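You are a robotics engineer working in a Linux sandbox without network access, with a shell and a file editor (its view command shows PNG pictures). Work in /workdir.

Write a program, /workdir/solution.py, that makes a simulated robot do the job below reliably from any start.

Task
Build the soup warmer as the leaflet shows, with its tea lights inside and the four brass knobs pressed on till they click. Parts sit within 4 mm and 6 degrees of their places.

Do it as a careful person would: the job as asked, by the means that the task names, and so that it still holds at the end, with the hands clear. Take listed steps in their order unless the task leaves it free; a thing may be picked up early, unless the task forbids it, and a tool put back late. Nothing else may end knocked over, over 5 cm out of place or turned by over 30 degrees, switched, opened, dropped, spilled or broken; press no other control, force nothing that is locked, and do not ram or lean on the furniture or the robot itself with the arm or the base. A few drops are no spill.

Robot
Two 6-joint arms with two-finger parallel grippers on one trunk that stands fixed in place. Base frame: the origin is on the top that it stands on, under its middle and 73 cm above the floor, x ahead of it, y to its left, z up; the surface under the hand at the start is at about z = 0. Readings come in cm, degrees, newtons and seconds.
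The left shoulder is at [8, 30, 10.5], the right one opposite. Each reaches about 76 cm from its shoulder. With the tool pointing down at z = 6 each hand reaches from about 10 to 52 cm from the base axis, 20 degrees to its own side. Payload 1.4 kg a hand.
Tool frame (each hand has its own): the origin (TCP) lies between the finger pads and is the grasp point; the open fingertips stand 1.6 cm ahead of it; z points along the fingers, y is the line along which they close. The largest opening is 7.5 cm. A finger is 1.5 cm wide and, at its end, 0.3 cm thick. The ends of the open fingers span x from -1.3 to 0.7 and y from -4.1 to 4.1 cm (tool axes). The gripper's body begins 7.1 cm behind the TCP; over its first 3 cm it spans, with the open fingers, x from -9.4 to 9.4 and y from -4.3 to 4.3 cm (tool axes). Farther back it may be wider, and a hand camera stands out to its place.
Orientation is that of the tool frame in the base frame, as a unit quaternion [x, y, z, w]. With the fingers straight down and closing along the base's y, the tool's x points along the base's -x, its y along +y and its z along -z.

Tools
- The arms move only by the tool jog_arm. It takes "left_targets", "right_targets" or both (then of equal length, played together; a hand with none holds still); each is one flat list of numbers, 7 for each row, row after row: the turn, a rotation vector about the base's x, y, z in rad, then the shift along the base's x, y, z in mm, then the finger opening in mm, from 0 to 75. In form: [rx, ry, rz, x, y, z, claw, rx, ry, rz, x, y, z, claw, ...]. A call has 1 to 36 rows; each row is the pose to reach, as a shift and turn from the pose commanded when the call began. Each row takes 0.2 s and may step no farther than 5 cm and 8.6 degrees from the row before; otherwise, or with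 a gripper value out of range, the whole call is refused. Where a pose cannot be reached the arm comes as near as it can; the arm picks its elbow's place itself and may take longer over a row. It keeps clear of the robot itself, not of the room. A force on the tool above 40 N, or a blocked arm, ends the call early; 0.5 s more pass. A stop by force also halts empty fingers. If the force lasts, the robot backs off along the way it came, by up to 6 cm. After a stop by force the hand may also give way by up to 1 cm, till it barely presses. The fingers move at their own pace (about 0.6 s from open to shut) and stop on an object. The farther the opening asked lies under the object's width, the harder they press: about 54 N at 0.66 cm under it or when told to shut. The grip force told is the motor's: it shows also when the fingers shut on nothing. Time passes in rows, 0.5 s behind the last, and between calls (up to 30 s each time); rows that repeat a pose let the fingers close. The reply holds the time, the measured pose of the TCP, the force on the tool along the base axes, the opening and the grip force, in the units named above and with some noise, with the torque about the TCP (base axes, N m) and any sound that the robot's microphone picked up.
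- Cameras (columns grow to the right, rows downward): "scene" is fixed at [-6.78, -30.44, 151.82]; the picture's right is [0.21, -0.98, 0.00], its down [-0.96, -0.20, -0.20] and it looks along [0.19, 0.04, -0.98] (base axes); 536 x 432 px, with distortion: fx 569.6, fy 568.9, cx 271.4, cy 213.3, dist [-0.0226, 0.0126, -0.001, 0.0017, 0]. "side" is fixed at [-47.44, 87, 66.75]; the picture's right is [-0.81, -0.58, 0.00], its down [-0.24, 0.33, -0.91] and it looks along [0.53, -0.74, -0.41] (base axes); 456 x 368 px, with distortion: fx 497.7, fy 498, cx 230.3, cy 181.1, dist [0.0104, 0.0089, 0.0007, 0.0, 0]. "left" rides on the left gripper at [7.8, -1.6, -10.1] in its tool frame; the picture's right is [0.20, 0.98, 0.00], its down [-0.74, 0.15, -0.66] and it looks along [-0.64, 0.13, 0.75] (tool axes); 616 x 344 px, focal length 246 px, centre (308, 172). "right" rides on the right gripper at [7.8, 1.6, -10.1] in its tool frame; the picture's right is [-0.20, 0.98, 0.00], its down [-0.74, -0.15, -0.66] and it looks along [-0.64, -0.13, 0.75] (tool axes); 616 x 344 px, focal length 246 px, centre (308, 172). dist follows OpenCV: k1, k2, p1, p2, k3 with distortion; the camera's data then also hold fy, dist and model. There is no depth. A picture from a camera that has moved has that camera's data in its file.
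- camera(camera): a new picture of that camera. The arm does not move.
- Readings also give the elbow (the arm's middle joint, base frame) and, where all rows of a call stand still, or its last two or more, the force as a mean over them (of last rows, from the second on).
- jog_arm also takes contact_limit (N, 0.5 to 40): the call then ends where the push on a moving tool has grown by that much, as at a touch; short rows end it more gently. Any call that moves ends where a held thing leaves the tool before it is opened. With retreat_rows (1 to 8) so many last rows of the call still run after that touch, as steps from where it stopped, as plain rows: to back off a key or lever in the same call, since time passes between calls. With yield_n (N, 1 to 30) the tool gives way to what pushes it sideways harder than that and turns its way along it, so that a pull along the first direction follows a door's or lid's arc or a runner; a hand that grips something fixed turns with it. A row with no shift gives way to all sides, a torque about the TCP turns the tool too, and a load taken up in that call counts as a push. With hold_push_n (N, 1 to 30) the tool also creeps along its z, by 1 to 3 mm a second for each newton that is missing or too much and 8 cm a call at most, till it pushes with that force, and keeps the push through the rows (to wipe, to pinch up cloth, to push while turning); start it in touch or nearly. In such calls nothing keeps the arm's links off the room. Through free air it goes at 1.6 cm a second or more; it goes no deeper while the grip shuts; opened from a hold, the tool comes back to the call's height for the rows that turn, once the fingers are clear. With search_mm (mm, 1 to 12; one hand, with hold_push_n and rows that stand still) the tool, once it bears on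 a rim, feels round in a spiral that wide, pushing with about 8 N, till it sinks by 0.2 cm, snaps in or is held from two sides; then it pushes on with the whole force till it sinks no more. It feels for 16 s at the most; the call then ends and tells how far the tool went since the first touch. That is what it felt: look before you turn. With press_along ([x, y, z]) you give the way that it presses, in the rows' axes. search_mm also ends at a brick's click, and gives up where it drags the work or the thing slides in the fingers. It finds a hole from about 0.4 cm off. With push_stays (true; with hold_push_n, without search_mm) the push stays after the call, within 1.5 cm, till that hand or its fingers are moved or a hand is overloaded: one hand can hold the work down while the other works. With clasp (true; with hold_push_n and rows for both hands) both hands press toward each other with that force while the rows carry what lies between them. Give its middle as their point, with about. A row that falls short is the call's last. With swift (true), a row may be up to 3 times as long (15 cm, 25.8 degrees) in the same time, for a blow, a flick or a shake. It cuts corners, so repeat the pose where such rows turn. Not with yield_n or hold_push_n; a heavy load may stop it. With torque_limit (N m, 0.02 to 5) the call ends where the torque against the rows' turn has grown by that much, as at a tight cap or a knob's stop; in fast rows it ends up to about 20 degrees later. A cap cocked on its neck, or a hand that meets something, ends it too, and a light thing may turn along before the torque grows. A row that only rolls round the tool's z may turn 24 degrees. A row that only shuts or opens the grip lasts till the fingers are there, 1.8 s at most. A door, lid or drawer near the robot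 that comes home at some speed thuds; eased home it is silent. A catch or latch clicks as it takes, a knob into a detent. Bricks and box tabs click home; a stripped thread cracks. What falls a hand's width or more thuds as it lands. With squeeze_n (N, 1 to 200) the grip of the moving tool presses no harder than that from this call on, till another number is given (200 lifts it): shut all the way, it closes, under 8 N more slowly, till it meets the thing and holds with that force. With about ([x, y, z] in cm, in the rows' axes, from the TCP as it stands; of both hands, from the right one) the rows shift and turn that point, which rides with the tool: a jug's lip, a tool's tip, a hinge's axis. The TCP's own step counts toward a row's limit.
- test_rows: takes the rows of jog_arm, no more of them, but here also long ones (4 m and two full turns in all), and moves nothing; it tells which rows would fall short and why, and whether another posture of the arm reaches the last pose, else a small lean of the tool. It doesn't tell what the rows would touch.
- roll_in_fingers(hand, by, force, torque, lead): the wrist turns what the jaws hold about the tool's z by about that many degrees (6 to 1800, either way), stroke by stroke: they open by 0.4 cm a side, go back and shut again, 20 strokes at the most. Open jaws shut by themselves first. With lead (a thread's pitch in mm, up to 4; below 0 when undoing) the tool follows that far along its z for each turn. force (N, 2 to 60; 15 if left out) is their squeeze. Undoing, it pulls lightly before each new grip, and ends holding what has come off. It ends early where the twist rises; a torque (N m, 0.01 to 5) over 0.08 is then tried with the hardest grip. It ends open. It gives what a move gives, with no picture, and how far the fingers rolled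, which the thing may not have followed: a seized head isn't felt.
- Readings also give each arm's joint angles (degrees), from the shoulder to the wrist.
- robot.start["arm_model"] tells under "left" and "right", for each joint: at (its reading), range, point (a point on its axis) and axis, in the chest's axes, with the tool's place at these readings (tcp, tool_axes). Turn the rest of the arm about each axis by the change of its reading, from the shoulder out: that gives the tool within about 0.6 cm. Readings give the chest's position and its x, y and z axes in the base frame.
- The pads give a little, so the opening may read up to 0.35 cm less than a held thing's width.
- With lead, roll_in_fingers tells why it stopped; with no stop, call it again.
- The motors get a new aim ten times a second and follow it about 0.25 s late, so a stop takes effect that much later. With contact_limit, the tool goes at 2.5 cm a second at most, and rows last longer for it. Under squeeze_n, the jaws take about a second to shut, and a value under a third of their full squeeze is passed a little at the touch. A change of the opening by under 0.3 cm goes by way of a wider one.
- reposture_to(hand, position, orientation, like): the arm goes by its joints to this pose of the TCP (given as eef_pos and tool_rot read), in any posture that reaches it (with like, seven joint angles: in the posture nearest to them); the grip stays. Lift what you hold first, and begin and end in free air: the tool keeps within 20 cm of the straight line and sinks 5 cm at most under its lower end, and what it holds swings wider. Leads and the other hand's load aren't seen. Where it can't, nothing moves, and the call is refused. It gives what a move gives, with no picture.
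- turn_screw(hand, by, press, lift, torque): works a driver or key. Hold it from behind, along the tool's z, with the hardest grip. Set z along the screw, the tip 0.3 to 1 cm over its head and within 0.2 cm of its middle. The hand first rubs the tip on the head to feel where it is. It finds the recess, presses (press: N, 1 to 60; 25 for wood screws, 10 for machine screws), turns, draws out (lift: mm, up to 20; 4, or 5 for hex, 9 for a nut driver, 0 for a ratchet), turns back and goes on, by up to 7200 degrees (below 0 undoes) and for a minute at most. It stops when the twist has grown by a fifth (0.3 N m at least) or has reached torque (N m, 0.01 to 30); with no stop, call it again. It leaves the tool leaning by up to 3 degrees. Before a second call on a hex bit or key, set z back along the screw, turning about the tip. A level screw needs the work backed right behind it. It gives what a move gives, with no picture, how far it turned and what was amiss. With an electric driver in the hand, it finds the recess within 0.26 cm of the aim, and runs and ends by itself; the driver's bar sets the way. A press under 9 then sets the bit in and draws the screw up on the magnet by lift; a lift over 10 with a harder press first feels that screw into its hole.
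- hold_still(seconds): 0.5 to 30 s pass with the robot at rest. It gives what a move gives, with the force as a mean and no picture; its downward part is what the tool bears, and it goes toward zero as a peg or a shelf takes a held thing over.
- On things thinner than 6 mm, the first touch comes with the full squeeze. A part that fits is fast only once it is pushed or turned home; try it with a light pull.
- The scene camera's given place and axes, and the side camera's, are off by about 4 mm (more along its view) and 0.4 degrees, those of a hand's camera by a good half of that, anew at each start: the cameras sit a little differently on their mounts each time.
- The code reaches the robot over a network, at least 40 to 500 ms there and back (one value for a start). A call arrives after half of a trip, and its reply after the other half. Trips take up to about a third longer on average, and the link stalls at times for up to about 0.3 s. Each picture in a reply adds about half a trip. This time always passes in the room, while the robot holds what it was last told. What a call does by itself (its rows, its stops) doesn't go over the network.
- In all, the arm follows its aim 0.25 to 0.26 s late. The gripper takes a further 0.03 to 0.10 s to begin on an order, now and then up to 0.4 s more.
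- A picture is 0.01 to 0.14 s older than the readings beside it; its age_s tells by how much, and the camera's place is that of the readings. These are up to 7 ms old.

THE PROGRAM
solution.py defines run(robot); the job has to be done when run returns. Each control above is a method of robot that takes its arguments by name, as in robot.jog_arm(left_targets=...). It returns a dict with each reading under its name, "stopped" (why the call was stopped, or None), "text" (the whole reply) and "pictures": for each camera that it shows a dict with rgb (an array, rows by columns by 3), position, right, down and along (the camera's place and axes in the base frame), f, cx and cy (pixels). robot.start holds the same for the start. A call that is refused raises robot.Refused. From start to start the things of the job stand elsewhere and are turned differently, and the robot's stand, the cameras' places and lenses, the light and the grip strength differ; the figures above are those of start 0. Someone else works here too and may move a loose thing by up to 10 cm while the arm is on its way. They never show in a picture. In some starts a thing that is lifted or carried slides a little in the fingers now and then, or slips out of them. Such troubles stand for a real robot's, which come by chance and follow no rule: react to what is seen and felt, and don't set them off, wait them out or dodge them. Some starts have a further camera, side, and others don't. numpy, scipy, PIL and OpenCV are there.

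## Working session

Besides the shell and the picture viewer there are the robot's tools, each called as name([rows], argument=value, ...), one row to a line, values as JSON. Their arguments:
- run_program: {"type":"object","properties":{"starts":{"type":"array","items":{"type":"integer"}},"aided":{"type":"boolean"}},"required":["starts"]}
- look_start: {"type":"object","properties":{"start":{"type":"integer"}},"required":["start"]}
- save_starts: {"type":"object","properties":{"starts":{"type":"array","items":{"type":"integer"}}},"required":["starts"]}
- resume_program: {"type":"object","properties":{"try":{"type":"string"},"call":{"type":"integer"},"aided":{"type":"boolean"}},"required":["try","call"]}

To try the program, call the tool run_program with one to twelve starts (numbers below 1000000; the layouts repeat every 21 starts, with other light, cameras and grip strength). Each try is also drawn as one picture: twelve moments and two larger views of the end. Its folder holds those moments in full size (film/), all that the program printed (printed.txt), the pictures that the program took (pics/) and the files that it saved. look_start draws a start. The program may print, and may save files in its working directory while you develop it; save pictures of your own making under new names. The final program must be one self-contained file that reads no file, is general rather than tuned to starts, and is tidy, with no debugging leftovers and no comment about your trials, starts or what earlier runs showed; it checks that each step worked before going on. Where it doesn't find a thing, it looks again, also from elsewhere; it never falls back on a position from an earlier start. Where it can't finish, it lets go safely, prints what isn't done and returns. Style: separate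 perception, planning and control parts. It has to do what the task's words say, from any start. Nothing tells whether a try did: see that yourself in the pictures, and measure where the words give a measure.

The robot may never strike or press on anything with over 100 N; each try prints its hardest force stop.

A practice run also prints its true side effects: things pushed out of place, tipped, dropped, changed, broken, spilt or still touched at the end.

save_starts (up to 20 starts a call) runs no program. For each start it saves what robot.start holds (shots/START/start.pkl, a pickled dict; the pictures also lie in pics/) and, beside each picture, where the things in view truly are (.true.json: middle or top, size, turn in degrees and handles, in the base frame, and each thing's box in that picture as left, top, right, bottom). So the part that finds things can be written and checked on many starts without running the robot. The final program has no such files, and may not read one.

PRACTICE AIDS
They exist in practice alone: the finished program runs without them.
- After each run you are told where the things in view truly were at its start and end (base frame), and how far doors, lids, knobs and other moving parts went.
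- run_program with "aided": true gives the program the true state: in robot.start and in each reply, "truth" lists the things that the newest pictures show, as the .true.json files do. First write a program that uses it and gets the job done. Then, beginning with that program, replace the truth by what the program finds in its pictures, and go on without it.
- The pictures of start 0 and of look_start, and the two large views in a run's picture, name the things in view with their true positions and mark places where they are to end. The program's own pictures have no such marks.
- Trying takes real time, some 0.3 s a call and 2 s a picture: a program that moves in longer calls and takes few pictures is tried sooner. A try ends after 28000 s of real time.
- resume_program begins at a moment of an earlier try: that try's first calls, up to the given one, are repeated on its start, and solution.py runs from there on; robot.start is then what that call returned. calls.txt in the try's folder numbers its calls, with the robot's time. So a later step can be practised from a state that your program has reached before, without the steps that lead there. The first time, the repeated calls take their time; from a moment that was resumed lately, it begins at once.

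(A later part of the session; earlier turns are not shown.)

```bash
cd /workdir; cat src/60_planning.py src/70_control.py devlayer.py
```

```text
# =====================================================================================
# PLANNING: clearance, paths, viewpoints and grasps
# =====================================================================================

Move = namedtuple("Move", "cost hand thing grip pick place index")
Miss = namedtuple("Miss", "place sight gate")   # where a part stuck and the line along which it was seen, in its seat's frame

HOVER = 3.5
FOLDED, RESTING = np.radians([0, -35, 115, 80, 90, 0]), np.radians([0, -20, 100, 85, 90, 0])
SWIVEL = np.eye(6)[0] * DEG


def ball_gaps(centres, radii, others, other_radii):
    distances = np.linalg.norm(centres[:, :, None] - others[..., None, :, :], axis=-1)
    return (distances - radii[:, None] - other_radii).min((1, 2))


def rise(tools):
    """The way up that lies in the plane of the fingers."""
    closing = tools[..., :3, 1]
    return unit(UP - closing * closing[..., 2:])


def raised(tools, height):
    tools = np.array(tools)
    tools[..., :3, 3] += rise(tools) * height
    return tools


def lifted(frames, tool_grips):
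    """Tool poses along the way by which a part is lifted from frames."""
    return [raised(frames @ tool_grips, height) for height in (0, HOVER / 2, HOVER + 0.5)]


def poised(limb, kind, seats, tool_grips, height):
    """Tool poses that hold a part at a height over seats; it leans toward the arm if the wrist is short of bend."""
    feet, up = np.reshape(seats, (-1, 4, 4)) @ pose(UP * (height + kind.shape.low[2])), pose(-UP * kind.shape.low[2])
    leans = np.tile(np.eye(4), (len(feet), 1, 1))
    if kind.lean and height > 0:
        shortfall = np.nan_to_num(limb.solve(feet @ up @ tool_grips)[:, 3]) - limb.chain.limits[3, 1] + 6 * DEG
        sides = np.sign(((feet[:, :3, 3] - limb.chain.foot) * feet[:, :3, 1]).sum(1))
        leans[:, :3, :3] = axis_turns(0, sides * np.clip(shortfall, 0, kind.lean * height))
    return feet @ leans @ up @ tool_grips


def next_aim(misses):
    """The offset from a seat at which a part most likely goes in, after these misses.

    A part that seemed higher than the gate on which it stood was misjudged along the line of sight.
    """
    grid, biases = np.mgrid[-15:16, -15:16].reshape(2, -1).T * 0.04, []
    belief, way = np.ones(len(grid)), unit(misses[0].sight[:2])
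    for place, sight, gate in misses:
        belief *= 1 - 0.8 * np.exp(-(((grid - place[:2]) / gate.capture) ** 2).sum(1))
        excess = place[2] - gate.height
        biases.append(sight[:2] * sight[2] / (sight[2] ** 2 + 0.15) * np.clip(excess, -0.3, 0.3) * (abs(excess) < 0.45))
    errors = (grid - np.mean(biases, 0)) @ np.transpose([way / 0.2, np.array([-way[1], way[0]]) / 0.13])
    return grid[(belief * np.exp(-0.5 * (errors ** 2).sum(1))).argmax()]


class Planner:
    """Plans for one arm at a time, while the other one rests."""

    FAR = 3.0
    PACE = np.array([35, 35, 25, 20, 20, 12])

    def __init__(self, limbs, world):
        self.limbs, self.world = limbs, world
        self.random = np.random.default_rng(0)
        self.barred = {hand: [] for hand in HANDS}
        self.rests = {hand: FOLDED for hand in HANDS}
        self.daring = 0

    def swung(self, hand, posture, swivel):
        """The posture swung inward by that many degrees, or as far as there is room."""
        postures = posture + np.outer(np.linspace(0, swivel, 16), SWIVEL)
        rooms = self.clearance(hand, postures, hand_balls(hand, 7.5))
        return postures[max(0, np.cumprod(rooms > min(2, rooms[0] - 0.2)).sum() - 1)]

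    def self_clearance(self, hand, joints, centres, radii):
        """How far postures are from those in which the robot would meet itself, or has refused to go."""
        count, other = len(radii) - len(LINK_RADII), self.limbs[other_hand(hand)]
        least = ball_gaps(centres[:, :count], radii[:count], centres[:, count:count + 6], radii[count:count + 6]) - 0.5
        least = np.minimum(least, np.linalg.norm(centres[:, count + 5, :2], axis=1) - 15.5)
        close = np.linalg.norm(centres[:, 0] - other.chain.foot, axis=1) < 45
        if close.any():
            resting, sizes = body_balls(other, self.rests[other.hand][None], hand_balls(other.hand, 7.5)[-38::3])
            least[close] = np.minimum(least[close], ball_gaps(centres[close, ::-2], radii[::-2], resting[0], sizes) - 2.5)
        for posture in self.barred[hand]:
            least = np.minimum(least, 0.5 * np.linalg.norm((joints - posture) * self.PACE, axis=1) - 2.5)
        return least

    def clearance(self, hand, joints, balls, without=None):
        """The least distance of the arm from anything else, for each posture."""
        limb = self.limbs[hand]
        centres, radii = body_balls(limb, joints, balls)
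        gaps = centres[..., 2] - radii
        low, high = centres.min((0, 1)), centres.max((0, 1))
        solids = [(shape, limb.stand @ frame, 0.5) for shape, frame in self.world.body]
        for shape, frame, margin in solids + [(*solid, 0) for solid in self.world.obstacles(without)]:
            middle = frame[:3, 3]
            if norm(np.clip(middle, low, high) - middle) > shape.radius + 2 * self.FAR:
                continue
            local = carry(inverse(frame), centres)
            near = np.maximum(shape.low - local, local - shape.high).max(2) - radii < self.FAR
            if shape is ARM_FOOT:
                near[:, len(balls):] = False
            sizes = np.broadcast_to(radii, near.shape)[near]
            gaps[near] = np.minimum(gaps[near], shape.distance(local[near]) - sizes - margin)
        return np.minimum(np.minimum(self.self_clearance(hand, joints, centres, radii), gaps.min(1)), self.FAR)

    def rate(self, hand, stages, balls, wanted=0.1, without=None):
        """A cost for each of some ways, given as a stack of tool poses for each stage; endless if one cannot be gone."""
        limb, costs = self.limbs[hand], np.zeros(len(stages[0]))
        for tools in stages:
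            joints = limb.solve(tools)
            margin = limb.chain.margin(joints)
            costs[margin < (3 - 3 * self.daring) * DEG] = np.inf
            able = np.isfinite(costs)
            if not able.any():
                break
            joints, margin = joints[able], margin[able]
            room = self.clearance(hand, joints, balls, without)
            strain = 0.5 * (joints[:, 4] - 90 * DEG) ** 2 + 0.1 * joints[:, 5] ** 2 + 2 * np.exp(-margin / (6 * DEG))
            strain += 2 * np.exp(-joints[:, 2] / (15 * DEG))
            strain += 2 * np.exp((wanted - np.maximum(room, -1)) / 0.4)
            costs[able] += np.where(room < wanted / 2 - self.daring, np.inf, strain) / len(stages)
        return costs

    def path(self, hand, start, goal, balls, without=None):
        """Postures that lead from start to goal in straight runs of the joints, or None."""
        limb, nodes = self.limbs[hand], [start, goal]
        for end in (start, goal):
            tool = limb.tool(end)
            inward = unit((limb.chain.foot - tool[:3, 3]) * (1, 1, 0))
            for up, back in ((3, 0), (6, 0), (11, 0), (4, 4), (8, 5), (13, 10), (8, -5)):
                nodes.append(limb.solve(shifted(tool, UP * up + inward * back))[0])
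            for bend in ((-35, 115, 80), (-10, 95, 65), (10, 80, 55), (0, 70, 50)):
                nodes += [np.r_[end[0], np.radians(bend), 90 * DEG, roll] for roll in (0, end[5])]
        low, high = np.sort([start[0], goal[0]]) + (-0.3, 0.3)
        nodes += list(self.random.uniform(np.r_[low, np.radians([-35, 55, 30, 65, -90])],
                                          np.r_[high, np.radians([25, 120, 85, 115, 90])], (40, 6)))
        nodes = np.array(nodes)
        nodes = nodes[(limb.chain.margin(nodes) > 2 * DEG) | (np.arange(len(nodes)) < 2)]
        rooms = self.clearance(hand, nodes, balls, without)
        nodes = nodes[(rooms > min(1.5, *rooms[:2])) | (np.arange(len(nodes)) < 2)]
        lengths = np.linalg.norm((nodes[:, None] - nodes[None]) * self.PACE, axis=2)
        costs, checked = lengths + 4, set()

        def is_free(a, b):
            postures = np.linspace(nodes[a], nodes[b], 2 + int(lengths[a, b] / 1.2))
            runs = [np.linalg.norm((postures - nodes[end]) * self.PACE, axis=1) for end in (0, 1)]
            needed = np.minimum(1.8, np.minimum(rooms[0] + 0.12 * runs[0], rooms[1] + 0.12 * runs[1]) - 0.1)
            return (self.clearance(hand, postures, balls, without) >= needed).all()

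        while len(checked) < 400:
            before = dijkstra(costs, indices=0, return_predecessors=True)[1]
            if before[1] < 0:
                break
            route = [1]
            while route[0]:
                route.insert(0, before[route[0]])
            for a, b in zip(route, route[1:]):
                fresh = (a, b) not in checked
                checked.add((a, b))
                if fresh and not is_free(a, b):
                    costs[a, b] = costs[b, a] = np.inf
                    break
            else:
                return nodes[route[1:]]
        return None

    def viewpoints(self, hand, target, ranges, marks, without=None):
        """Postures whose camera looks at target past the open fingers: their costs, joints and camera places.

        The first of the ranges is the best. The cost grows with the share of the marks (points) that are hidden.
        """
        limb = self.limbs[hand]
        choices = np.array(list(itertools.product(np.arange(0, 360, 20), range(-45, 46, 15), ranges)))
        tools = np.array([pose(target, tool_rotation(heading * DEG, pitch * DEG)) @ pose((0.12 * (5 - way), 0, -way))
                          for heading, pitch, way in choices])
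        costs = self.rate(hand, [tools], hand_balls(hand, 7.5), wanted=1.3)
        costs += 1.4 * abs(np.log(choices[:, 2] / ranges[0])) + ((choices[:, 1] - 3) / 40) ** 2
        able = np.isfinite(costs)
        costs, tools = costs[able], tools[able]
        eyes = (tools @ limb.mount)[:, :3, 3]
        hidden = np.zeros((len(eyes), len(marks)), bool)
        for shape, frame in self.world.hiders(without):
            if norm(frame[:3, 3] - target) < shape.radius + 15:
                for i, mark in enumerate(carry(inverse(frame), marks)):
                    hidden[:, i] |= shape.hides(mark, carry(inverse(frame), eyes))
        return costs + (8 * hidden.mean(1) if len(marks) else 0), limb.solve(tools), eyes

    def placings(self, hand, frames, tool_grips, opening, stages, without=None):
        """For each grip the least cost of holding a part at one of the frames, and the frame that gives it.

        Stages makes the tool poses on the way there from stacks of frames and grips.
        """
        pairs = np.tile(frames, (len(tool_grips), 1, 1)), np.repeat(tool_grips, len(frames), 0)
        tools = pairs[0] @ pairs[1]
        costs = 2 * (1 + tools[:, 2, 2]) + 4 * tools[:, 2, 1] ** 2
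        costs[(abs(tools[:, 2, 1]) > 0.55) | (tools[:, 2, 2] > -0.4)] = np.inf
        able = np.isfinite(costs)
        if able.any():
            costs[able] += self.rate(hand, stages(pairs[0][able], pairs[1][able]), hand_balls(hand, opening), without=without)
        costs = costs.reshape(len(tool_grips), -1)
        return costs.min(1), frames[costs.argmin(1)]

    def picks(self, hand, thing, tool_grips):
        return self.placings(hand, thing.frame @ thing.kind.spins, tool_grips, thing.kind.opening, lifted, thing)

    def seatings(self, hand, kind, seats, tool_grips):
        def stages(*pairs):
            heights = kind.drop, (kind.drop + kind.entry) / 2, kind.hover
            return [poised(self.limbs[hand], kind, *pairs, height) for height in heights]

        costs, places = self.placings(hand, seats, tool_grips, kind.width + 0.8, stages)
        return costs + 25 * (1 + tool_grips[:, 2, 2]) ** 2, places

    def direct_moves(self, things, indices):
        """The ways in which one hand can take one of the things straight to one of these seats, best first."""
        kind, moves = things[0].kind, []
        leverage = 0.3 * np.linalg.norm(kind.grips[:, :2, 3], axis=1) + 2 * (kind.grips[:, 2] @ (0.2, 0, 1, 1))
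        for hand in HANDS:
            picks = {thing: self.picks(hand, thing, kind.grips) for thing in things}
            if not any(np.isfinite(costs).any() for costs, _ in picks.values()):
                continue
            for index in indices:
                costs, places = self.seatings(hand, kind, self.world.seat(kind, index) @ kind.spins, kind.grips)
                for thing, (pick_costs, frames) in picks.items():
                    total = pick_costs + costs + leverage
                    total += 1.5 / max(np.isfinite(total).sum(), 1)
                    best = total.argmin()
                    if np.isfinite(total[best]):
                        moves.append(Move(total[best], hand, thing, kind.grips[best], frames[best], places[best], index))
        return sorted(moves, key=lambda move: move.cost)

    def free_spots(self, thing):
        """Level places with room all round to set the thing down, the handiest first."""
        spots = np.array([(x, y, 0) for x in range(12, 42, 3) for y in range(-57, 58, 3)], float)
        spots[:, 2] = self.world.ground(spots)
        radius = norm(thing.kind.shape.high[:2])
        spots = spots[self.world.on_table(spots, 10) & (spots[:, 2] < PLATE_TOP)]
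        level = (self.world.ground(spots[:, None] + circle(8) * (radius + 1)) == spots[:, 2:]).all(1)
        room = np.min([shape.distance(carry(inverse(frame), spots + UP * 1.5))
                       for shape, frame in self.world.hiders(thing)], axis=0) - radius
        reach = np.array([np.linalg.norm(spots - limb.chain.foot, axis=1) for limb in self.limbs.values()])
        costs = abs(reach - 27).min(0) / 8 + abs(spots[:, 1] - self.world.base[1, 3] / 2) / 12 - np.minimum(room, 8)
        chosen = []
        for i in np.argsort(costs):
            if level[i] and room[i] > 1.5 and all(norm(spots[i] - other) > 5 for other in chosen):
                chosen.append(spots[i])
        return chosen

    def settings(self, hand, thing, spot, lean, tool_grips):
        """The costs and poses for letting go of a round thing just over a spot, its axis leaning that much."""
        attitude = pose(rotation=turn([0, lean, 0]))
        attitude[2, 3] = 0.15 - thing.kind.shape.bottom(attitude)
        return self.placings(hand, pose(spot) @ thing.kind.spins @ attitude, tool_grips, thing.kind.opening, lifted, thing)

    def set_downs(self, thing, leans):
        """Moves that put a round thing on a free spot, one spot after another."""
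        tool_grips = TURNING_GRIPS if tilt_of(thing.frame) > 50 * DEG else thing.kind.grips
        picks = {hand: self.picks(hand, thing, tool_grips) for hand in HANDS}
        for spot in self.free_spots(thing)[:30]:
            moves = []
            for (hand, (pick_costs, frames)), lean in itertools.product(picks.items(), leans):
                usable = np.flatnonzero(np.isfinite(pick_costs))
< truncated lines 269-294 >
...here it can go on to a seat, or else lays it on its side on the way there."""
        turning = tilt_of(thing.frame) > 50 * DEG
        moves = []
        for move in itertools.islice(self.set_downs(thing, (0, -10, 10) if turning else (0,)), 8):
            for onward in self.direct_moves([Thing(thing.kind, pointed(move.place, UP))], indices)[:1]:
                moves.append(move._replace(cost=move.cost + onward.cost))
            if moves and moves[-1].cost < move.cost + 3:
                break
        if moves:
            return min(moves, key=lambda move: move.cost)
        for move in self.set_downs(thing, (90, -90, 100, -100)) if turning and may_lay else ():
            onward = self.detour(Thing(thing.kind, pointed(move.place, unit(move.place[:3, 2] * (1, 1, 0)))), indices, False)
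            if onward:
                return move._replace(cost=move.cost + onward.cost)
        return None

    def best_move(self, things, indices):
        moves = self.direct_moves(things, indices)
        if not things[0].kind.round:
            pairs = [(a.cost + b.cost, a) for a, b in itertools.combinations(moves, 2)
                     if a.thing is not b.thing and a.index != b.index]
            return min(pairs, key=lambda pair: pair[0])[1] if pairs else next(iter(moves), None)
        for thing in things if not moves or moves[0].cost > 3 else ():
            detour = self.detour(thing, indices)
            if detour:
                return detour if not moves or detour.cost < moves[0].cost - 0.3 else moves[0]
        return next(iter(moves), None)

    def next_move(self, things, indices):
        """The best move toward filling one of these seats, if need be one that brushes past things; or None."""
        for daring in (0, 0.3, 0.7):
            self.daring = daring
            move = self.best_move(things, indices)
            if move:
                return move
        return None


# =====================================================================================
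# CONTROL: one arm's moves, corrected by its readings
# =====================================================================================

class Trouble(Exception):
    """A step did not go as planned."""


class NoWay(Trouble):
    """A move was found to be impossible before it began."""


def ramp(rows):
    """Shares of a way that gather speed at first and lose it at last, no step being over 1 / rows."""
    count = max(1, math.ceil(rows)) + 2
    speeds = np.minimum(np.minimum(np.arange(count), np.arange(count)[::-1]) + 1, 3)
    return np.cumsum(speeds) / speeds.sum()


class Arm:
    """Takes true tool poses and joint angles; "told" poses are those that the motors report."""

    ROW_SHIFT, ROW_TURN = 3.5, 7.5 * DEG

    def __init__(self, robot, limb):
        self.robot, self.limb, self.hand = robot, limb, limb.hand
        self.reading, self.opening, self.clicked = robot.start, 7.5, False
        self.lead = np.zeros(3)   # of the commanded place over the told one

    def read(self, name):
        return self.reading[f"{self.hand}_{name}"]

    @property
    def told(self):
        return pose(self.read("eef_pos"), Rotation.from_quat(self.read("tool_rot")).as_matrix())

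    @property
    def joints(self):
        return self.limb.chain.solve(self.told)[0]

    @property
    def tool(self):
        return self.limb.tool(self.joints)

    @property
    def width(self):
        return self.read("grip_width")

    def targets(self, steps):
        rows = [np.r_[step[3:], 10 * step[:3], 10 * self.opening] for step in steps]
        return {f"{self.hand}_targets": np.ravel(rows).tolist()}

    def jog(self, steps, may_stop=False, **options):
        """Plays steps from where the tool is."""
        aim = self.told[:3, 3] + self.lead + steps[-1][:3]
        try:
            self.reading = self.robot.jog_arm(**self.targets(steps), **options)
        except self.robot.Refused as refusal:
            raise Trouble(f"a move of the {self.hand} arm was refused") from refusal
        self.lead = (aim - self.told[:3, 3]) * (not self.reading["stopped"] and "hold_push_n" not in options)
        self.clicked |= any(sound in str(self.reading.get("heard")) for sound in ("snap", "click"))
        if self.reading["stopped"] and not may_stop:
            raise Trouble(f"the {self.hand} arm {self.reading['stopped']}")

    def first_refused(self, route):
        """The first posture along a route in which the robot says that it would meet itself, or None."""
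        legs = [self.joints, *route]
        postures = np.vstack([np.linspace(a, b, 1 + 36 // len(route))[1:] for a, b in zip(legs, legs[1:])])
        try:
            reply = self.robot.test_rows(**self.targets([gap(self.told, tool) for tool in self.limb.chain.forward(postures)[0]]))
        except self.robot.Refused:
            return None
        row = re.search(r"\(row (\d+): the arm would meet", reply["text"])
        return postures[int(row[1]) - 1] if row else None

    def step_to(self, tool):
        joints = self.limb.solve(tool)
        if self.limb.chain.margin(joints)[0] < -DEG:
            raise Trouble("a pose is out of reach")
        return gap(self.told, self.limb.chain.forward(joints)[0][0])

    def sweep(self, goal):
        """Runs the joints straight to a posture."""
        for _ in range(4):
            start, told = self.joints, self.told
            tools = self.limb.chain.forward(np.linspace(start, goal, 9))[0]
            steps = np.array([gap(a, b) for a, b in zip(tools, tools[1:])])
            rows = 8 * max(np.linalg.norm(steps[:, :3], axis=1).max() / self.ROW_SHIFT,
                           np.linalg.norm(steps[:, 3:], axis=1).max() / self.ROW_TURN)
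            share = min(1, 22 / max(rows, 1))
            tools = self.limb.chain.forward(start + ramp(rows * share)[:, None] * share * (goal - start))[0]
            self.jog([gap(told, tool) for tool in tools])
            self.lead = np.clip(self.lead, -0.4, (0.4, 0.4, 1.5))
            if share == 1:
                break

    def slide(self, step, pace=2.0, **options):
        """Moves the tool by a step in a straight line, at pace cm a row."""
        rows = max(norm(step[:3]) / pace, norm(step[3:]) / self.ROW_TURN)
        self.jog(ramp(min(rows, 34))[:, None] * step if rows > 1 else [step], **options)

    def glide(self, tool, pace=2.0, **options):
        self.slide(self.step_to(tool), pace, **options)

    def wriggle(self, tool):
        """Moves the tool to a pose in small circles, so that a part that rests on a rim finds its way in."""
        shares = np.linspace(0, 1, 19)[1:, None]
        circling = 0.22 * np.sin(math.pi * shares) * np.tile(circle(9), (2, 1))
        self.jog(np.minimum(4 * shares, 1) * self.step_to(tool) + np.pad(circling, ((0, 0), (0, 3))))

    def relax(self):
        """Takes the command back to the tool if something holds the tool back; tells whether it had to."""
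        strain = self.lead * (1, 1, self.lead[2] < 0)
        if norm(strain) > 1:
            self.slide(np.r_[-0.8 * strain, 0, 0, 0])
        return norm(strain) > 1

    def settle(self, tool, tolerance=0.06, tries=4):
        """Works the tool onto a pose against the joints' friction and sag, but not against what blocks it."""
        last = np.zeros(6)
        for _ in range(tries):
            step = self.step_to(tool)
            if max(norm(step[:3] * (1, 1, 0.5)), 8 * norm(step[3:])) < tolerance:
                break
            last = step * (0.6 if step[:3] @ last[:3] < 0 else 1)
            self.slide(last)
            if self.relax():
                break

    def rise(self, height):
        """Lifts the tool by that much, or as far as the arm can; a part that it leaves behind may halt it once."""
        tools = raised(np.array([self.tool] * 4), height * np.array([[1], [0.75], [0.5], [0.25]]))
        for tool in tools[self.limb.chain.margin(self.limb.solve(tools)) > 0][:1]:
            self.glide(tool, may_stop=True)
            if self.reading["stopped"]:
                self.glide(tool)

    def fingers(self, opening, **options):
        self.opening = opening
        self.jog([np.zeros(6)], may_stop=True, **options)

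    def press(self, force):
        """Pushes straight down for a moment."""
        self.jog([np.zeros(6)] * 10, may_stop=True, hold_push_n=force, press_along=[0, 0, -1])



# ---------------- development layer ----------------
import pickle,time,traceback,sys
np.set_printoptions(precision=2,suppress=True,linewidth=200)
_L={'calls':[],'fits':[],'notes':[],'states':[]}; _quiet=[0]; _job=[None]; _out=open('trace.txt','w',buffering=1)
_names={id(v):k for k,v in list(globals().items()) if isinstance(v,Shape)}
def _t(*a): print(f"[{len(_L['calls'])} {_L.get('time',0):.0f}s]",*a,file=_out)
def note(tag,*a):
    a=[np.r_[x[:3]*10,x[3:]/DEG].round(1) if isinstance(x,np.ndarray) and x.shape==(6,) else x for x in a]; _t('   .',tag,*a)
class _Robot:
    def __init__(s,r): s.r=r; s.start=r.start; _L['start']={k:v for k,v in r.start.items() if k!='pictures'}
    def __getattr__(s,n):
        if n in('Refused',): return getattr(s.r,n)
        if n.startswith('__'): raise AttributeError(n)
        def f(**k):
            if len(_L['calls'])>=1500: raise RuntimeError('call cap')
            r=getattr(s.r,n)(**k); e={a:b for a,b in r.items() if a!='pictures'}; _L['calls'].append((n,k,e)); _L['time']=r.get('time_s',_L.get('time',0))
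            if 'truth' in r: _L['truth']=r['truth']
            if n=='camera':
                for c,p in r['pictures'].items(): p['id']=(len(_L['calls']),c); e['picture']={a:b for a,b in p.items() if a!='rgb'}
            elif n=='test_rows':
                if 'every row' not in r['text']: _t('   ? ',r['text'][r['text'].find('(row'):][:70])
            else:
                x=[l[:200] for l in r['text'].split('\n') if not l.startswith(('head pan','stops so far','time','left_','right_','chest','left joints','right joints'))]
                o={a:b for a,b in k.items() if 'targets' not in a}
                if x or o or r['stopped']:
                    h='left' if 'left_targets' in k else 'right'; _t('   |',o,x,'STOP '+str(r['stopped']) if r['stopped'] else '',r.get(h+'_force'),r.get(h+'_grip_width'),r.get(h+'_finger_force'))
            return r
        return f
_vi=View.__init__
def _vinit(s,p,*a,**k): _vi(s,p,*a,**k); s.id=p.get('id')
View.__init__=_vinit
_fit=fit
def _pv(v): return (v.id,v.frame,cv2.imencode('.png',v.covered)[1])
def _logfit(shape,guess,views,spread,reach,hiders,F,axes=None):
    _L['fits'].append(dict(n=len(_L['calls']),shape=_names.get(id(shape),"BASE" if isinstance(shape,Assembly) else "FINGERS"),guess=guess,spread=spread,reach=reach,hiders=[(_names[id(a)],b) for a,b in hiders],F=tuple(F),axes=axes,views=[_pv(v) for v in views]))
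    g=gap(guess,F.frame); _t(f"   f{len(_L['fits'])-1}",_L['fits'][-1]['shape'],f"sup {F.support:.2f} n{F.count} d{(F.doubt or 0)*10:.1f} at",F.frame[:3,3],f"T{tilt_of(F.frame)/DEG:.0f} moved",np.r_[g[:3]*10,g[3:]/DEG].round(1))
def fit(shape,guess,views,spread,reach,hiders=(),axes=None):
    F=_fit(shape,guess,views,spread,reach,hiders,axes)
    if not _quiet[0]: _logfit(shape,guess,views,spread,reach,hiders,F,axes)
    return F
_fr=fit_round
def fit_round(thing,views,world):
    _quiet[0]+=1; F=_fr(thing,views,world); _quiet[0]-=1; _logfit(thing.kind.shape,thing.frame,views,None,None,world.hiders(thing),F); return F
def _d(x):
    if isinstance(x,Thing): return f"{x.kind.name}{x.frame[:3,3].round(1)}T{tilt_of(x.frame)/DEG:.0f}{x.examined[:1]}"
    if isinstance(x,Move): return f"{x.hand} {_d(x.thing)} c{x.cost:.1f} ->{x.index} {x.place[:3,3].round(1)}T{tilt_of(x.place)/DEG:.0f} pitch{angle_between((x.pick@x.grip)[:3,2],-UP)/DEG:.0f}"
    if isinstance(x,(Load,)): return x.kind.name
    if isinstance(x,Kind): return x.name
    if isinstance(x,Arm): return x.hand
    return str(x)[:40]
_TN={'candle cup':'cup','tea light':'tea light','long flower tile':'long tile','short flower tile':'short tile','warmer grate':'grate','brass corner knob':'knob','warmer base':'base'}
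def _tr(kind,place):
    c=[t for t in _L.get('truth',[]) if _TN.get(t['name'])==kind]
    if not c: return ''
    t=min(c,key=lambda t:norm(np.array(t['centre'])-place)); return f"truth {t['centre']} y{t['yaw']} T{t['tilt']}"
_KN={id(v):k for k,v in list(globals().items()) if isinstance(v,Kind)}
def _ws(w): return dict(base=w.base,middle=w.middle,boards=list(w.boards),fixtures=[(_names[id(a)],b) for a,b in w.fixtures],loose=[(_KN[id(t.kind)],t.frame,t.examined,t.lift) for t in w.loose],seated=[(_KN[id(k)],i,f) for (k,i),f in w.seated.items()])
_ca=Chart.add
def _cadd(s,view,trust): _L.setdefault('chart',[]).append((len(_L['calls']),_pv(view),trust,_ws(s.world),_L.get('truth'))); return _ca(s,view,trust)
Chart.add=_cadd
_bi=Builder.__init__
def _binit(s,r): _bi(s,r); _job[0]=s
Builder.__init__=_binit
def _wrap(C,n):
    f=getattr(C,n)
    def g(s,*a,**k):
        j=_job[0]; w=j.world; kind=j.load and j.load.kind
        if n in('advance','travel'): _L['states'].append((len(_L['calls']),n,_ws(w),{h:l.values for h,l in j.crew.limbs.items()},dict(j.planner.rests),(a[0].hand,a[0].joints,a[1],a[2]) if n=='travel' else _KN[id(a[0])]))
        else: _t(n,*[_d(x) for x in a if not isinstance(x,(np.ndarray,View))])
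        try: return f(s,*a,**k)
        except Trouble as e:
            if not hasattr(e,'told'): e.told=1; _t('  TROUBLE',e); isinstance(e,NoWay) or _L['notes'].append(f"{len(_L['calls'])} {str(e)[:60]}")
            raise
        finally:
            if n in('survey','calibrate') and w.base is not None: _t('   base',w.base[:3,3],round(yaw_of(w.base)/DEG,1),_tr('base',w.base[:3,3]),[round(r[0]/DEG) for r in j.planner.rests.values()],*map(_d,w.loose))
            if n=='calibrate':
                for l in j.crew.limbs.values(): _t('   cal',l.hand,len(l.sightings),'rms',np.sqrt(np.mean(np.r_[l.misfits(w.base),0]**2)).round(2),l.offsets/DEG,l.values[12:15],l.values[18:21])
            if n in('examine','search'): k0=getattr(a[0],'kind',a[0]); _t('   ->',_tr(k0.name,a[0].frame[:3,3]) if n=='examine' else '',*[_d(t)+(f'{t.lift:+.2f}' if t.examined else '') for t in w.loose if t.kind is k0])
            if n=='seat': _t('   ->',_tr(kind.name,w.seat(kind,a[0])[:3,3]),'SEATED' if (kind,a[0]) in w.seated else 'NOT')
    setattr(C,n,g)
for _C in (Crew,Scout,Builder):
  for _n in ('survey','calibrate','examine','pick','seat','set_down','search','recover','miss','advance','travel','nudge','relocate','confirm','find_base_anew'):
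    if _n in vars(_C): _wrap(_C,_n)
_run=run
def run(robot):
    t0=time.process_time()
    try: _run(_Robot(robot))
    except Exception: e=traceback.format_exc(); _t(e); print(e.strip().split('\n')[-1][-100:])
    finally:
        pickle.dump(_L,open('log.pkl','wb')); w=_job[0].world
        print('seated',len(w.seated),'calls',len(_L['calls']),'time',_L.get('time'),'cpu',round(time.process_time()-t0),'|',' | '.join(_L['notes'])[:240])
```

```bash
cd /workdir; sed -n 262,300p src/60_planning.py; cat src/50_kinematics.py; cat ed.py tr.sh
```

```text
        """Moves that put a round thing on a free spot, one spot after another."""
        tool_grips = TURNING_GRIPS if tilt_of(thing.frame) > 50 * DEG else thing.kind.grips
        picks = {hand: self.picks(hand, thing, tool_grips) for hand in HANDS}
        for spot in self.free_spots(thing)[:30]:
            moves = []
            for (hand, (pick_costs, frames)), lean in itertools.product(picks.items(), leans):
                usable = np.flatnonzero(np.isfinite(pick_costs))
                if len(usable):
                    costs, places = self.settings(hand, thing, spot, lean * DEG, tool_grips[usable])
                    total = costs + pick_costs[usable] + abs(wrap(lean, 90)) / 10
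                    best = total.argmin()
                    moves.append(Move(total[best], hand, thing, tool_grips[usable[best]], frames[usable[best]], places[best], None))
            yield from sorted((move for move in moves if np.isfinite(move.cost)), key=lambda move: move.cost)[:1]

    def refuge(self, move, grip):
        """Where to set down a part whose move is given up: upright on a free spot if it is round, else where it lay."""
        for spot in self.free_spots(move.thing)[:10] if move.thing.kind.round else ():
            costs, places = self.settings(move.hand, move.thing, spot, 0, grip[None])
            if np.isfinite(costs[0]):
                return places[0]
        return shifted(move.pick, UP * 0.1)

    def landing(self, move, place, grip):
        """The tool pose that sets a part down at a place; one that has slipped is righted as far as the arm can."""
        planned, kind = place @ move.grip, move.thing.kind
        tools = np.array([nudged(planned, share * gap(planned, place @ grip)) for share in (1, 0.5, 0)])
        for tool in tools:
            tool[2, 3] += kind.shape.bottom(place) - kind.shape.bottom(tool @ inverse(grip))
        costs = self.rate(move.hand, [tools, raised(tools, HOVER)], hand_balls(move.hand, kind.opening), without=move.thing)
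        return next(iter(tools[np.isfinite(costs)]), tools[-1])

    def detour(self, thing, indices, may_lay=True):
        """A move that stands the thing where it can go on to a seat, or else lays it on its side on the way there."""
        turning = tilt_of(thing.frame) > 50 * DEG
        moves = []
        for move in itertools.islice(self.set_downs(thing, (0, -10, 10) if turning else (0,)), 8):
            for onward in self.direct_moves([Thing(thing.kind, pointed(move.place, UP))], indices)[:1]:
                moves.append(move._replace(cost=move.cost + onward.cost))
            if moves and moves[-1].cost < move.cost + 3:
# =====================================================================================
# THE ROBOT'S BUILD: kinematics, the hand's shape and the correction of the readings
# =====================================================================================

MOUNTS = {"left": pose([7.81, -1.62, -9.98], turn(np.radians([-34.39, -27.98, 74.65]))),
          "right": pose([7.81, 1.62, -10.14], turn(np.radians([-29.5, -36.28, 96.78])))}
FINGER_TIP = np.array([(0.95, 0, 1.3), (0.5, 0, 1.6), (-0.4, 0, 1.45), (-1.7, 0, -0.45), (-3.0, 0, -2.2), (1.2, 0, -1.9),
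                       (0.95, 0.25, 1.3), (0.5, 0.25, 1.6), (-0.4, 0.25, 1.45), (-3.0, 0.75, -2.2), (1.2, 0.7, -1.9)])
FINGER_ROOT = np.array([(-3.0, 0, -2.2), (1.2, 0, -1.9), (-3.0, 0.75, -2.2), (1.2, 0.7, -1.9), (1.0, 2.45, -5.3),
                        (-4.5, 2.4, -5.3), (1.0, 2.45, -7.0), (1.0, 0, -7.0), (-9.0, 0, -6.6), (-9.0, 2.4, -6.6)])
LINK_RADII = [5.0, 4.4, 3.8, 3.8, 4.0, 4.8, 4.5, 4.0, 3.5, 3.5, 3.5, 4.0, 3.8, 4.2]


def hand_view(picture, hand, opening):
    """A view from a hand's camera with the fingers and the gripper's body masked."""
    view = View(picture)
    told, view.frame = view.frame, MOUNTS[hand]
    for side, part in itertools.product((-1, 1), (FINGER_TIP, FINGER_ROOT)):
        view.cover((part + (0, opening / 2, 0)) * (1, side, 1), 5)
    view.cover(np.array([(x, y * 6.0, z) for x in (1.2, -9) for y in (-1, 1) for z in (-6.3, -7.5)]), 5)
    view.frame = told
    return view


class Fingers:
    """The edges of the two fingers that the hand's own camera sees, in the tool's frame."""

    CORNERS = np.array([(-4.3, 0, -3.77), (-0.73, 0, 1.4), (0.5, 0, 1.54), (0.68, 0.21, 1.45), (0.87, 0.6, -1.56),
                        (1.01, 1.55, -4.2)])
    OUTWARD, COUNTS = [(0, -1, 0), (0, -1, 0), (1, 0, 1), (0, 1, 0), (0, 1, 0)], [24, 5, 2, 10, 16]

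    def __init__(self, opening):
        corners = self.CORNERS + (0, opening / 2, 0)
        points = np.vstack([np.linspace(a, b, 2 * count + 1)[1::2] for a, b, count in zip(corners, corners[1:], self.COUNTS)])
        ways = [np.repeat(way, self.COUNTS, 0) for way in (unit(np.diff(corners, axis=0)), self.OUTWARD)]
        self.edges = [np.vstack([half, half * (1, -1, 1)]) for half in (points, *ways)]

    def outline(self, eye, pixel_angle):
        return (*self.edges, np.full(len(self.edges[0]), "dark"))


def fit_fingers(views, hand, opening):
    """Where the fingers appear if the camera sits as drawn; the views are merged to brighten the background."""
    view = copy.copy(views[0])
    view.colours = np.percentile([each.colours for each in views], 75, axis=0).astype(np.float32)
    view.frame, view.covered, view.cues = MOUNTS[hand], np.zeros_like(view.covered), {}
    return fit(Fingers(opening), pose(), [view], [0.25] * 6, 12)


def hand_balls(hand, opening):
    """Balls (x, y, z, radius) in the tool's frame that fill the fingers, the gripper and its camera."""
    balls = []
    for i, share in enumerate(np.linspace(0, 1, 11) ** 1.5):
        radius = 0.15 + share
        back, front = -0.75 - 7.6 * share + radius, 0.75 + 0.3 * share - radius
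        for x in np.linspace(back, front, 2 if i % 2 else 3 + i // 4):
            balls += [(x, side * (opening / 2 + radius), 1.4 - 7.2 * share, radius) for side in (-1, 1)]
    balls += [(x, y, -8.0, 1.6) for x in (-7.8, -5.2, -2.6, 0) for y in (-3.2, -1.1, 1.1, 3.2)]
    balls += [(-4.4, 0, z, 3.6) for z in (-11.5, -14, -16.6)]
    side = np.sign(MOUNTS[hand][1, 3])
    return np.array(balls + [(x, side * x / 5, -11, 1.3) for x in (1.5, 3.5, 5.5)] + [(8.6, side * 1.7, -10.9, 2.1)])


def held_balls(shape, held):
    """Balls that fill a part held at that pose in the tool's frame."""
    radius = min(shape.high - shape.low) / 2
    spans = [np.linspace(low + radius, high - radius, 1 + math.ceil((high - low - 2 * radius - 0.01) / 1.5))
             for low, high in zip(shape.low, shape.high)]
    points = np.array(list(itertools.product(*spans)))
    points = points[shape.distance(points) < 0]
    return np.c_[carry(held, points), np.full(len(points), radius)]


def link_centres(places):
    """Centres of the balls along the upper arm (the first six), the forearm and the wrist's motors."""
    shoulder, elbow, wrist, hub = places.transpose(1, 0, 2)
    hinge = unit(np.cross(elbow - shoulder, wrist - elbow))
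    bend = elbow + 0.06 * (wrist - elbow) + 0.23 * np.cross(wrist - elbow, hinge)
    centres = [*np.linspace(shoulder, elbow, 6), *np.linspace(bend, wrist, 6), (wrist + hub) / 2]
    return np.stack(centres + [hub + 5.5 * unit(np.cross(hub - wrist, hinge))], 1)


def body_balls(limb, joints, balls):
    """Centres and radii of all the balls of an arm, the hand's first."""
    tools, places = limb.forward(joints)
    hand = balls[:, :3] @ tools[:, :3, :3].transpose(0, 2, 1) + tools[:, None, :3, 3]
    return np.concatenate([hand, link_centres(places)], 1), np.r_[balls[:, 3], LINK_RADII]


class Chain:
    """One arm as its motors tell it: a swivel, three parallel joints, a side swing and a roll."""

    JOINTS = [0, 1, 3, 4, 5, 6]
    SQUARE = np.radians([0, 0, 90, 90, 90, 0])

    def __init__(self, model, chest):
        self.limits = np.radians(model["range"])[self.JOINTS]
        points, axes = np.array(model["point"])[self.JOINTS] + chest, unit(np.array(model["axis"])[self.JOINTS])
        tool = pose(np.array(model["tcp"]) + chest, Rotation.from_matrix(np.array(model["tool_axes"]).T).as_matrix())
        for i, change in enumerate(self.SQUARE - np.radians(model["at"])[self.JOINTS]):
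            move = pose(points[i], turn(axes[i] * change)) @ pose(-points[i])
            points[i + 1:], axes[i + 1:], tool = carry(move, points[i + 1:]), axes[i + 1:] @ move[:3, :3].T, move @ tool
        self.signs = np.sign([axes[0, 2], axes[1, 1], axes[2, 1], axes[3, 1], axes[4, 0], axes[5, 2]])
        self.foot = np.array([points[0, 0], points[0, 1], 0.0])
        hub = np.array([points[5, 0], points[5, 1], points[4, 2]])
        self.links = np.diff([self.foot, points[1], points[2], points[3], hub], axis=0) * (1, 0, 1)
        self.down = tool_rotation(0, 0)
        self.hub = self.down.T @ (hub - tool[:3, 3])

    def _frames(self, joints):
        angles = (np.atleast_2d(joints) - self.SQUARE) * self.signs
        swivel, pitches = axis_turns(2, angles[:, 0]), np.cumsum(angles[:, 1:4], axis=1)
        frames = [swivel] + [swivel @ axis_turns(1, pitches[:, i]) for i in range(3)]
        places = self.foot + np.cumsum([frame @ link for frame, link in zip(frames, self.links)], axis=0)
        tools = np.tile(np.eye(4), (len(angles), 1, 1))
        tools[:, :3, :3] = frames[3] @ axis_turns(0, angles[:, 4]) @ axis_turns(2, angles[:, 5]) @ self.down
        tools[:, :3, 3] = places[3] - tools[:, :3, :3] @ self.hub
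        return tools, places, frames[3]

    def forward(self, joints):
        """Tool poses, and the places of shoulder, elbow, wrist and hub, for rows of joint angles."""
        tools, places, _ = self._frames(joints)
        return tools, places.transpose(1, 0, 2)

    def loads(self, joints):
        """Gravity's torque (N m) on each joint."""
        tools, places, wrist = self._frames(joints)
        centres = [(places[0] + places[1]) / 2, (places[1] + places[2]) / 2, places[3], tools[:, :3] @ (-4, 0, -11, 1)]
        torques = np.zeros((len(tools), 6))
        for i, axis in enumerate((1, 1, 1, 0)):
            moment = sum(weight * (centre - places[i]) for weight, centre in zip((14, 10, 4.5, 10)[i:], centres[i:]))
            torques[:, i + 1] = (np.cross(UP, moment) * wrist[:, :, axis]).sum(1) / 100
        return torques * self.signs

    def solve(self, tools):
        """Joint angles for a stack of tool poses (not-a-number where the arm is too short)."""
        tools = np.reshape(tools, (-1, 4, 4))
        hub = tools[:, :3, 3] + tools[:, :3, :3] @ self.hub - self.foot
        swivel = np.arctan2(hub[:, 1], hub[:, 0])
        rest = axis_turns(2, -swivel) @ tools[:, :3, :3] @ self.down.T
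        swing, total = -np.arcsin(np.clip(rest[:, 1, 2], -1, 1)), np.arctan2(rest[:, 0, 2], rest[:, 2, 2])
        roll = np.arctan2(rest[:, 1, 0], rest[:, 1, 1])
        riser, upper, fore, drop = self.links[:, 2] + 1j * self.links[:, 0]
        wrist = hub[:, 2] + 1j * np.hypot(hub[:, 0], hub[:, 1]) - riser - drop * np.exp(1j * total)
        cosine = (abs(wrist) ** 2 - abs(upper) ** 2 - abs(fore) ** 2) / (2 * abs(upper) * abs(fore))
        elbow = np.arccos(np.where(abs(cosine) < 1, cosine, np.nan)) - np.angle(fore / upper)
        shoulder = np.angle(wrist) - np.angle(upper + fore * np.exp(1j * elbow))
        return np.c_[swivel, shoulder, elbow, total - shoulder - elbow, swing, roll] * self.signs + self.SQUARE

    def margin(self, joints):
        """How far each posture is from the nearest joint limit."""
        joints = np.atleast_2d(joints)
        return np.nan_to_num(np.minimum(joints - self.limits[:, 0], self.limits[:, 1] - joints).min(1), nan=-9.0)


class Limb:
    """One arm as it truly is: the chain with corrections learnt from its camera's sightings of base and fingers.

    The corrections are the joints' offsets, their give under load, the camera's seat and the foot's place.
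    """

    PRIOR = np.r_[np.radians([0] * 6 + [0, 0.07, 0.05, 0.5, 0.6, 0]), np.zeros(10), -0.6 * DEG]
    SPREAD = np.r_[np.radians([1, 1, 1.5, 2.5, 1.5, 2, 0.01, 0.05, 0.05, 0.2, 0.2, 0.01]),
                   [0.2] * 3, [0.3 * DEG] * 3, [1.5, 1.0, 0.4], [0.4 * DEG] * 2]
    JITTER = np.diag(np.r_[[0.04] * 3, [0.1 * DEG] * 3] ** 2)

    def __init__(self, hand, chain):
        self.hand, self.chain = hand, chain
        self.sightings, self.fingers, self.calibrated = [], None, False
        self.adopt(np.zeros(len(self.PRIOR)))

    def adopt(self, values):
        self.values, self.offsets, self.give = values, values[:6], values[6:12]
        self.mount = nudged(MOUNTS[self.hand], values[12:18])
        self.stand = pose(self.chain.foot + values[18:21], turn(np.r_[values[21:], 0])) @ pose(-self.chain.foot)

    def forward(self, joints):
        tools, places = self.chain.forward(joints + self.offsets + self.give * self.chain.loads(joints))
        return self.stand @ tools, carry(self.stand, places)

    def tool(self, joints):
        return self.forward(joints)[0][0]

    def solve(self, tools):
        joints = self.chain.solve(inverse(self.stand) @ tools) - self.offsets
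        return joints - self.give * self.chain.loads(joints)

    def weighed(self, camera, found):
        """A fit that was made with the camera taken to be at that pose: what it saw, and how much that counts."""
        scatter = np.linalg.inv(found.information + np.eye(6) * 1e-3) * 4 + self.JITTER
        return inverse(camera) @ found.frame, np.linalg.cholesky(np.linalg.inv(scatter)).T

    def note_base(self, joints, camera, found):
        self.sightings.append((joints, *self.weighed(camera, found)))

    def note_fingers(self, found):
        self.fingers = self.weighed(MOUNTS[self.hand], found)

    def misfits(self, base):
        errors = [self.fingers[1] @ gap(pose(), self.mount @ self.fingers[0])] if self.fingers else []
        if self.sightings:
            joints, seen, weights = map(np.array, zip(*self.sightings))
            errors += [weight @ gap(base, frame) for weight, frame in zip(weights, self.forward(joints)[0] @ self.mount @ seen)]
        return np.ravel(errors)


def calibrate(limbs, base):
    """Fits the arms' corrections and the base's place on the table to all sightings; gives that place."""
    spread = np.r_[np.tile(Limb.SPREAD, len(limbs)), 0.4, 0.4, 2 * DEG]
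    values = prior = np.r_[np.tile(Limb.PRIOR, len(limbs)), base[:2, 3], yaw_of(base)]

    def misfits(trial):
        for limb, share in zip(limbs, np.split(trial[:-3], len(limbs))):
            limb.adopt(share)
        return np.concatenate([limb.misfits(pose((*trial[-3:-1], 0), yaw=trial[-1])) for limb in limbs])

    for _ in range(3):
        errors = misfits(values)
        slopes = np.transpose([misfits(values + step * 0.01) - errors for step in np.diag(spread)]) / 0.01
        step, drift = np.zeros(len(values)), (values - prior) / spread
        for scale in (100, 10, 4, 3):
            weighted = slopes.T / (1 + ((errors + slopes @ step) / scale) ** 2)
            step = -np.linalg.solve(weighted @ slopes + np.eye(len(values)), weighted @ errors + drift)
        values = values + step * spread
    misfits(values)
    return pose((*values[-3:-1], 0), yaw=values[-1])


def sub(path,*pairs):
    p='/workdir/src/'+path if not path.endswith('layer.py') and '/' not in path else path; s=open(p).read()
    for a,b in zip(pairs[::2],pairs[1::2]):
        if isinstance(a,tuple):
            i=s.index(a[0]); j=s.index(a[1],i) if a[1] else len(s); s=s[:i]+b+s[j:]
        else:
            assert s.count(a)==1,(s.count(a),a); s=s.replace(a,b)
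    open(p,'w').write(s)
#!/bin/bash
# tr.sh run [from to width] : trace without fits and plain replies
grep -v -E '^\[[0-9]+ [0-9]+s\]    (f[0-9]+ |\. over|\| \{\} \[.stops so far[^]]*N.\] |\| \{.squeeze_n)' runs/$1/trace.txt | awk -v a=${2:-0} -v b=${3:-99999} '{n=substr($1,2)+0; if (n>=a && n<=b) { if ($0 ~ /out of reach, appr/) {if (!o) {sub(/.*row [0-9]+: /,"     REACH " n " "); sub(/\).*/,""); print}; o=1} else {o=0; print}}}' | sed -E 's/ [0-9]+s\]/]/; s/tea light/tl/g; s/ +/ /g; s/\[ /[/g' | cut -c1-${4:-150}
```

```bash
cd /workdir; ls runs | tail -14; ./tr.sh 026_start28 250 420 170 | head -50
```

```text
025_start8
025_start9
026_start21
026_start22
026_start24
026_start26
026_start27
026_start28
026_start29
026_start31
026_start35
026_start38
026_start39
026_start40
[250] -> truth [22.9, 30.5, 1.4] y-19.0 T21 tl[4.7 13.8 0.8]T0l-0.13 tl[22.9 30.3 1.3]T21l+0.00
[250] pick left tl[22.9 30.3 1.3]T21l c2.5 ->2 [27.8 -8.1 2.9]T0 pitch11
[261] seat 2
[277] . in [0.3 -1.2 8.4 0.1 0. 0. ] 0.65 0.84 [0. 0.]
[279] confirm tl 2 left
[280] -> truth [27.7, -7.8, 3.1] y-160.0 T0 SEATED
[280] pick left tl[4.7 13.8 0.8]T0l c2.8 ->None [12. -9. 0.9]T0 pitch5
[281] ? (row 35: the arm would meet the robot's body; short by 0.4 cm and 0.0 
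[281] TROUBLE the left arm cannot get to a place
[281] pick left tl[4.7 13.8 0.8]T0l c2.9 ->None [12. -9. 0.9]T0 pitch20
[282] ? (row 32: the arm would meet the robot's body; short by 0.4 cm and 0.0 
[282] TROUBLE the left arm cannot get to a place
[282] pick left tl[4.7 13.8 0.8]T0l c2.9 ->None [12. -9. 0.9]T0 pitch20
[282] TROUBLE the left arm cannot get to a place
[282] pick left tl[4.7 13.8 0.8]T0l c3.0 ->None [12. -9. 0.9]T0 pitch0
[283] ? (row 30: the arm would meet the robot's body; short by 0.5 cm and 0.0 
[283] TROUBLE the left arm cannot get to a place
[283] pick left tl[4.7 13.8 0.8]T0l c3.0 ->None [12. -9. 0.9]T0 pitch10
[283] TROUBLE the left arm cannot get to a place
[283] pick left tl[4.7 13.8 0.8]T0l c3.0 ->None [12. -9. 0.9]T0 pitch10
[283] TROUBLE the left arm cannot get to a place
[283] examine tl[4.7 13.8 0.8]T0l right
[288] ? (row 25: joint 4 at its end (1 is at the shoulder); short by 1.4 cm an
[296] -> truth [4.4, 14.2, 0.9] y91.0 T0 tl[4.3 14.2 0.8]T0r+0.22
[296] examine tl[4.3 14.2 0.8]T0r left
[306] -> truth [4.4, 14.2, 0.9] y91.0 T0 tl[4.5 13.9 0.8]T0l-0.13
[306] pick left tl[4.5 13.9 0.8]T0l c3.2 ->None [12. -9. 0.9]T0 pitch0
[307] ? (row 35: the arm would meet the robot's body; short by 0.6 cm and 0.0 
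[307] TROUBLE the left arm cannot get to a place
[307] examine tl[4.5 13.9 0.8]T0l right
[308] ? (row 31: joint 4 at its end (1 is at the shoulder); short by 1.3 cm an
[311] ? (row 26: joint 4 at its end (1 is at the shoulder); short by 1.2 cm an
[318] -> truth [4.4, 14.2, 0.9] y91.0 T0 tl[4.4 14.2 0.8]T0r+0.26
[318] examine tl[4.4 14.2 0.8]T0r left
[328] -> truth [4.4, 14.2, 0.9] y91.0 T0 tl[4.5 14. 0.8]T0l-0.11
[328] examine tl[4.5 14. 0.8]T0l right
[329] ? (row 31: joint 4 at its end (1 is at the shoulder); short by 1.3 cm an
[332] ? (row 15: joint 4 at its end (1 is at the shoulder); short by 3.6 cm an
[340] -> truth [4.4, 14.2, 0.9] y91.0 T0 tl[4.4 14.2 0.8]T0r+0.26
[340] examine tl[4.4 14.2 0.8]T0r left
[350] -> truth [4.4, 14.2, 0.9] y91.0 T0 tl[4.5 13.9 0.8]T0l-0.14
[350] pick left tl[4.5 13.9 0.8]T0l c3.2 ->None [12. -9. 0.9]T0 pitch0
[350] TROUBLE the left arm cannot get to a place
[350] examine tl[4.5 13.9 0.8]T0l right
[351] ? (row 31: joint 4 at its end (1 is at the shoulder); short by 1.3 cm an
[354] ? (row 32: joint 4, 6 at its end (1 is at the shoulder); short by 2.4 cm
[361] -> truth [4.4, 14.2, 0.9] y91.0 T0 tl[4.4 14.2 0.8]T0r+0.26
[361] examine tl[4.4 14.2 0.8]T0r left
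[371] -> truth [4.4, 14.2, 0.9] y91.0 T0 tl[4.5 13.9 0.8]T0l-0.15
[371] examine tl[4.5 13.9 0.8]T0l right
```

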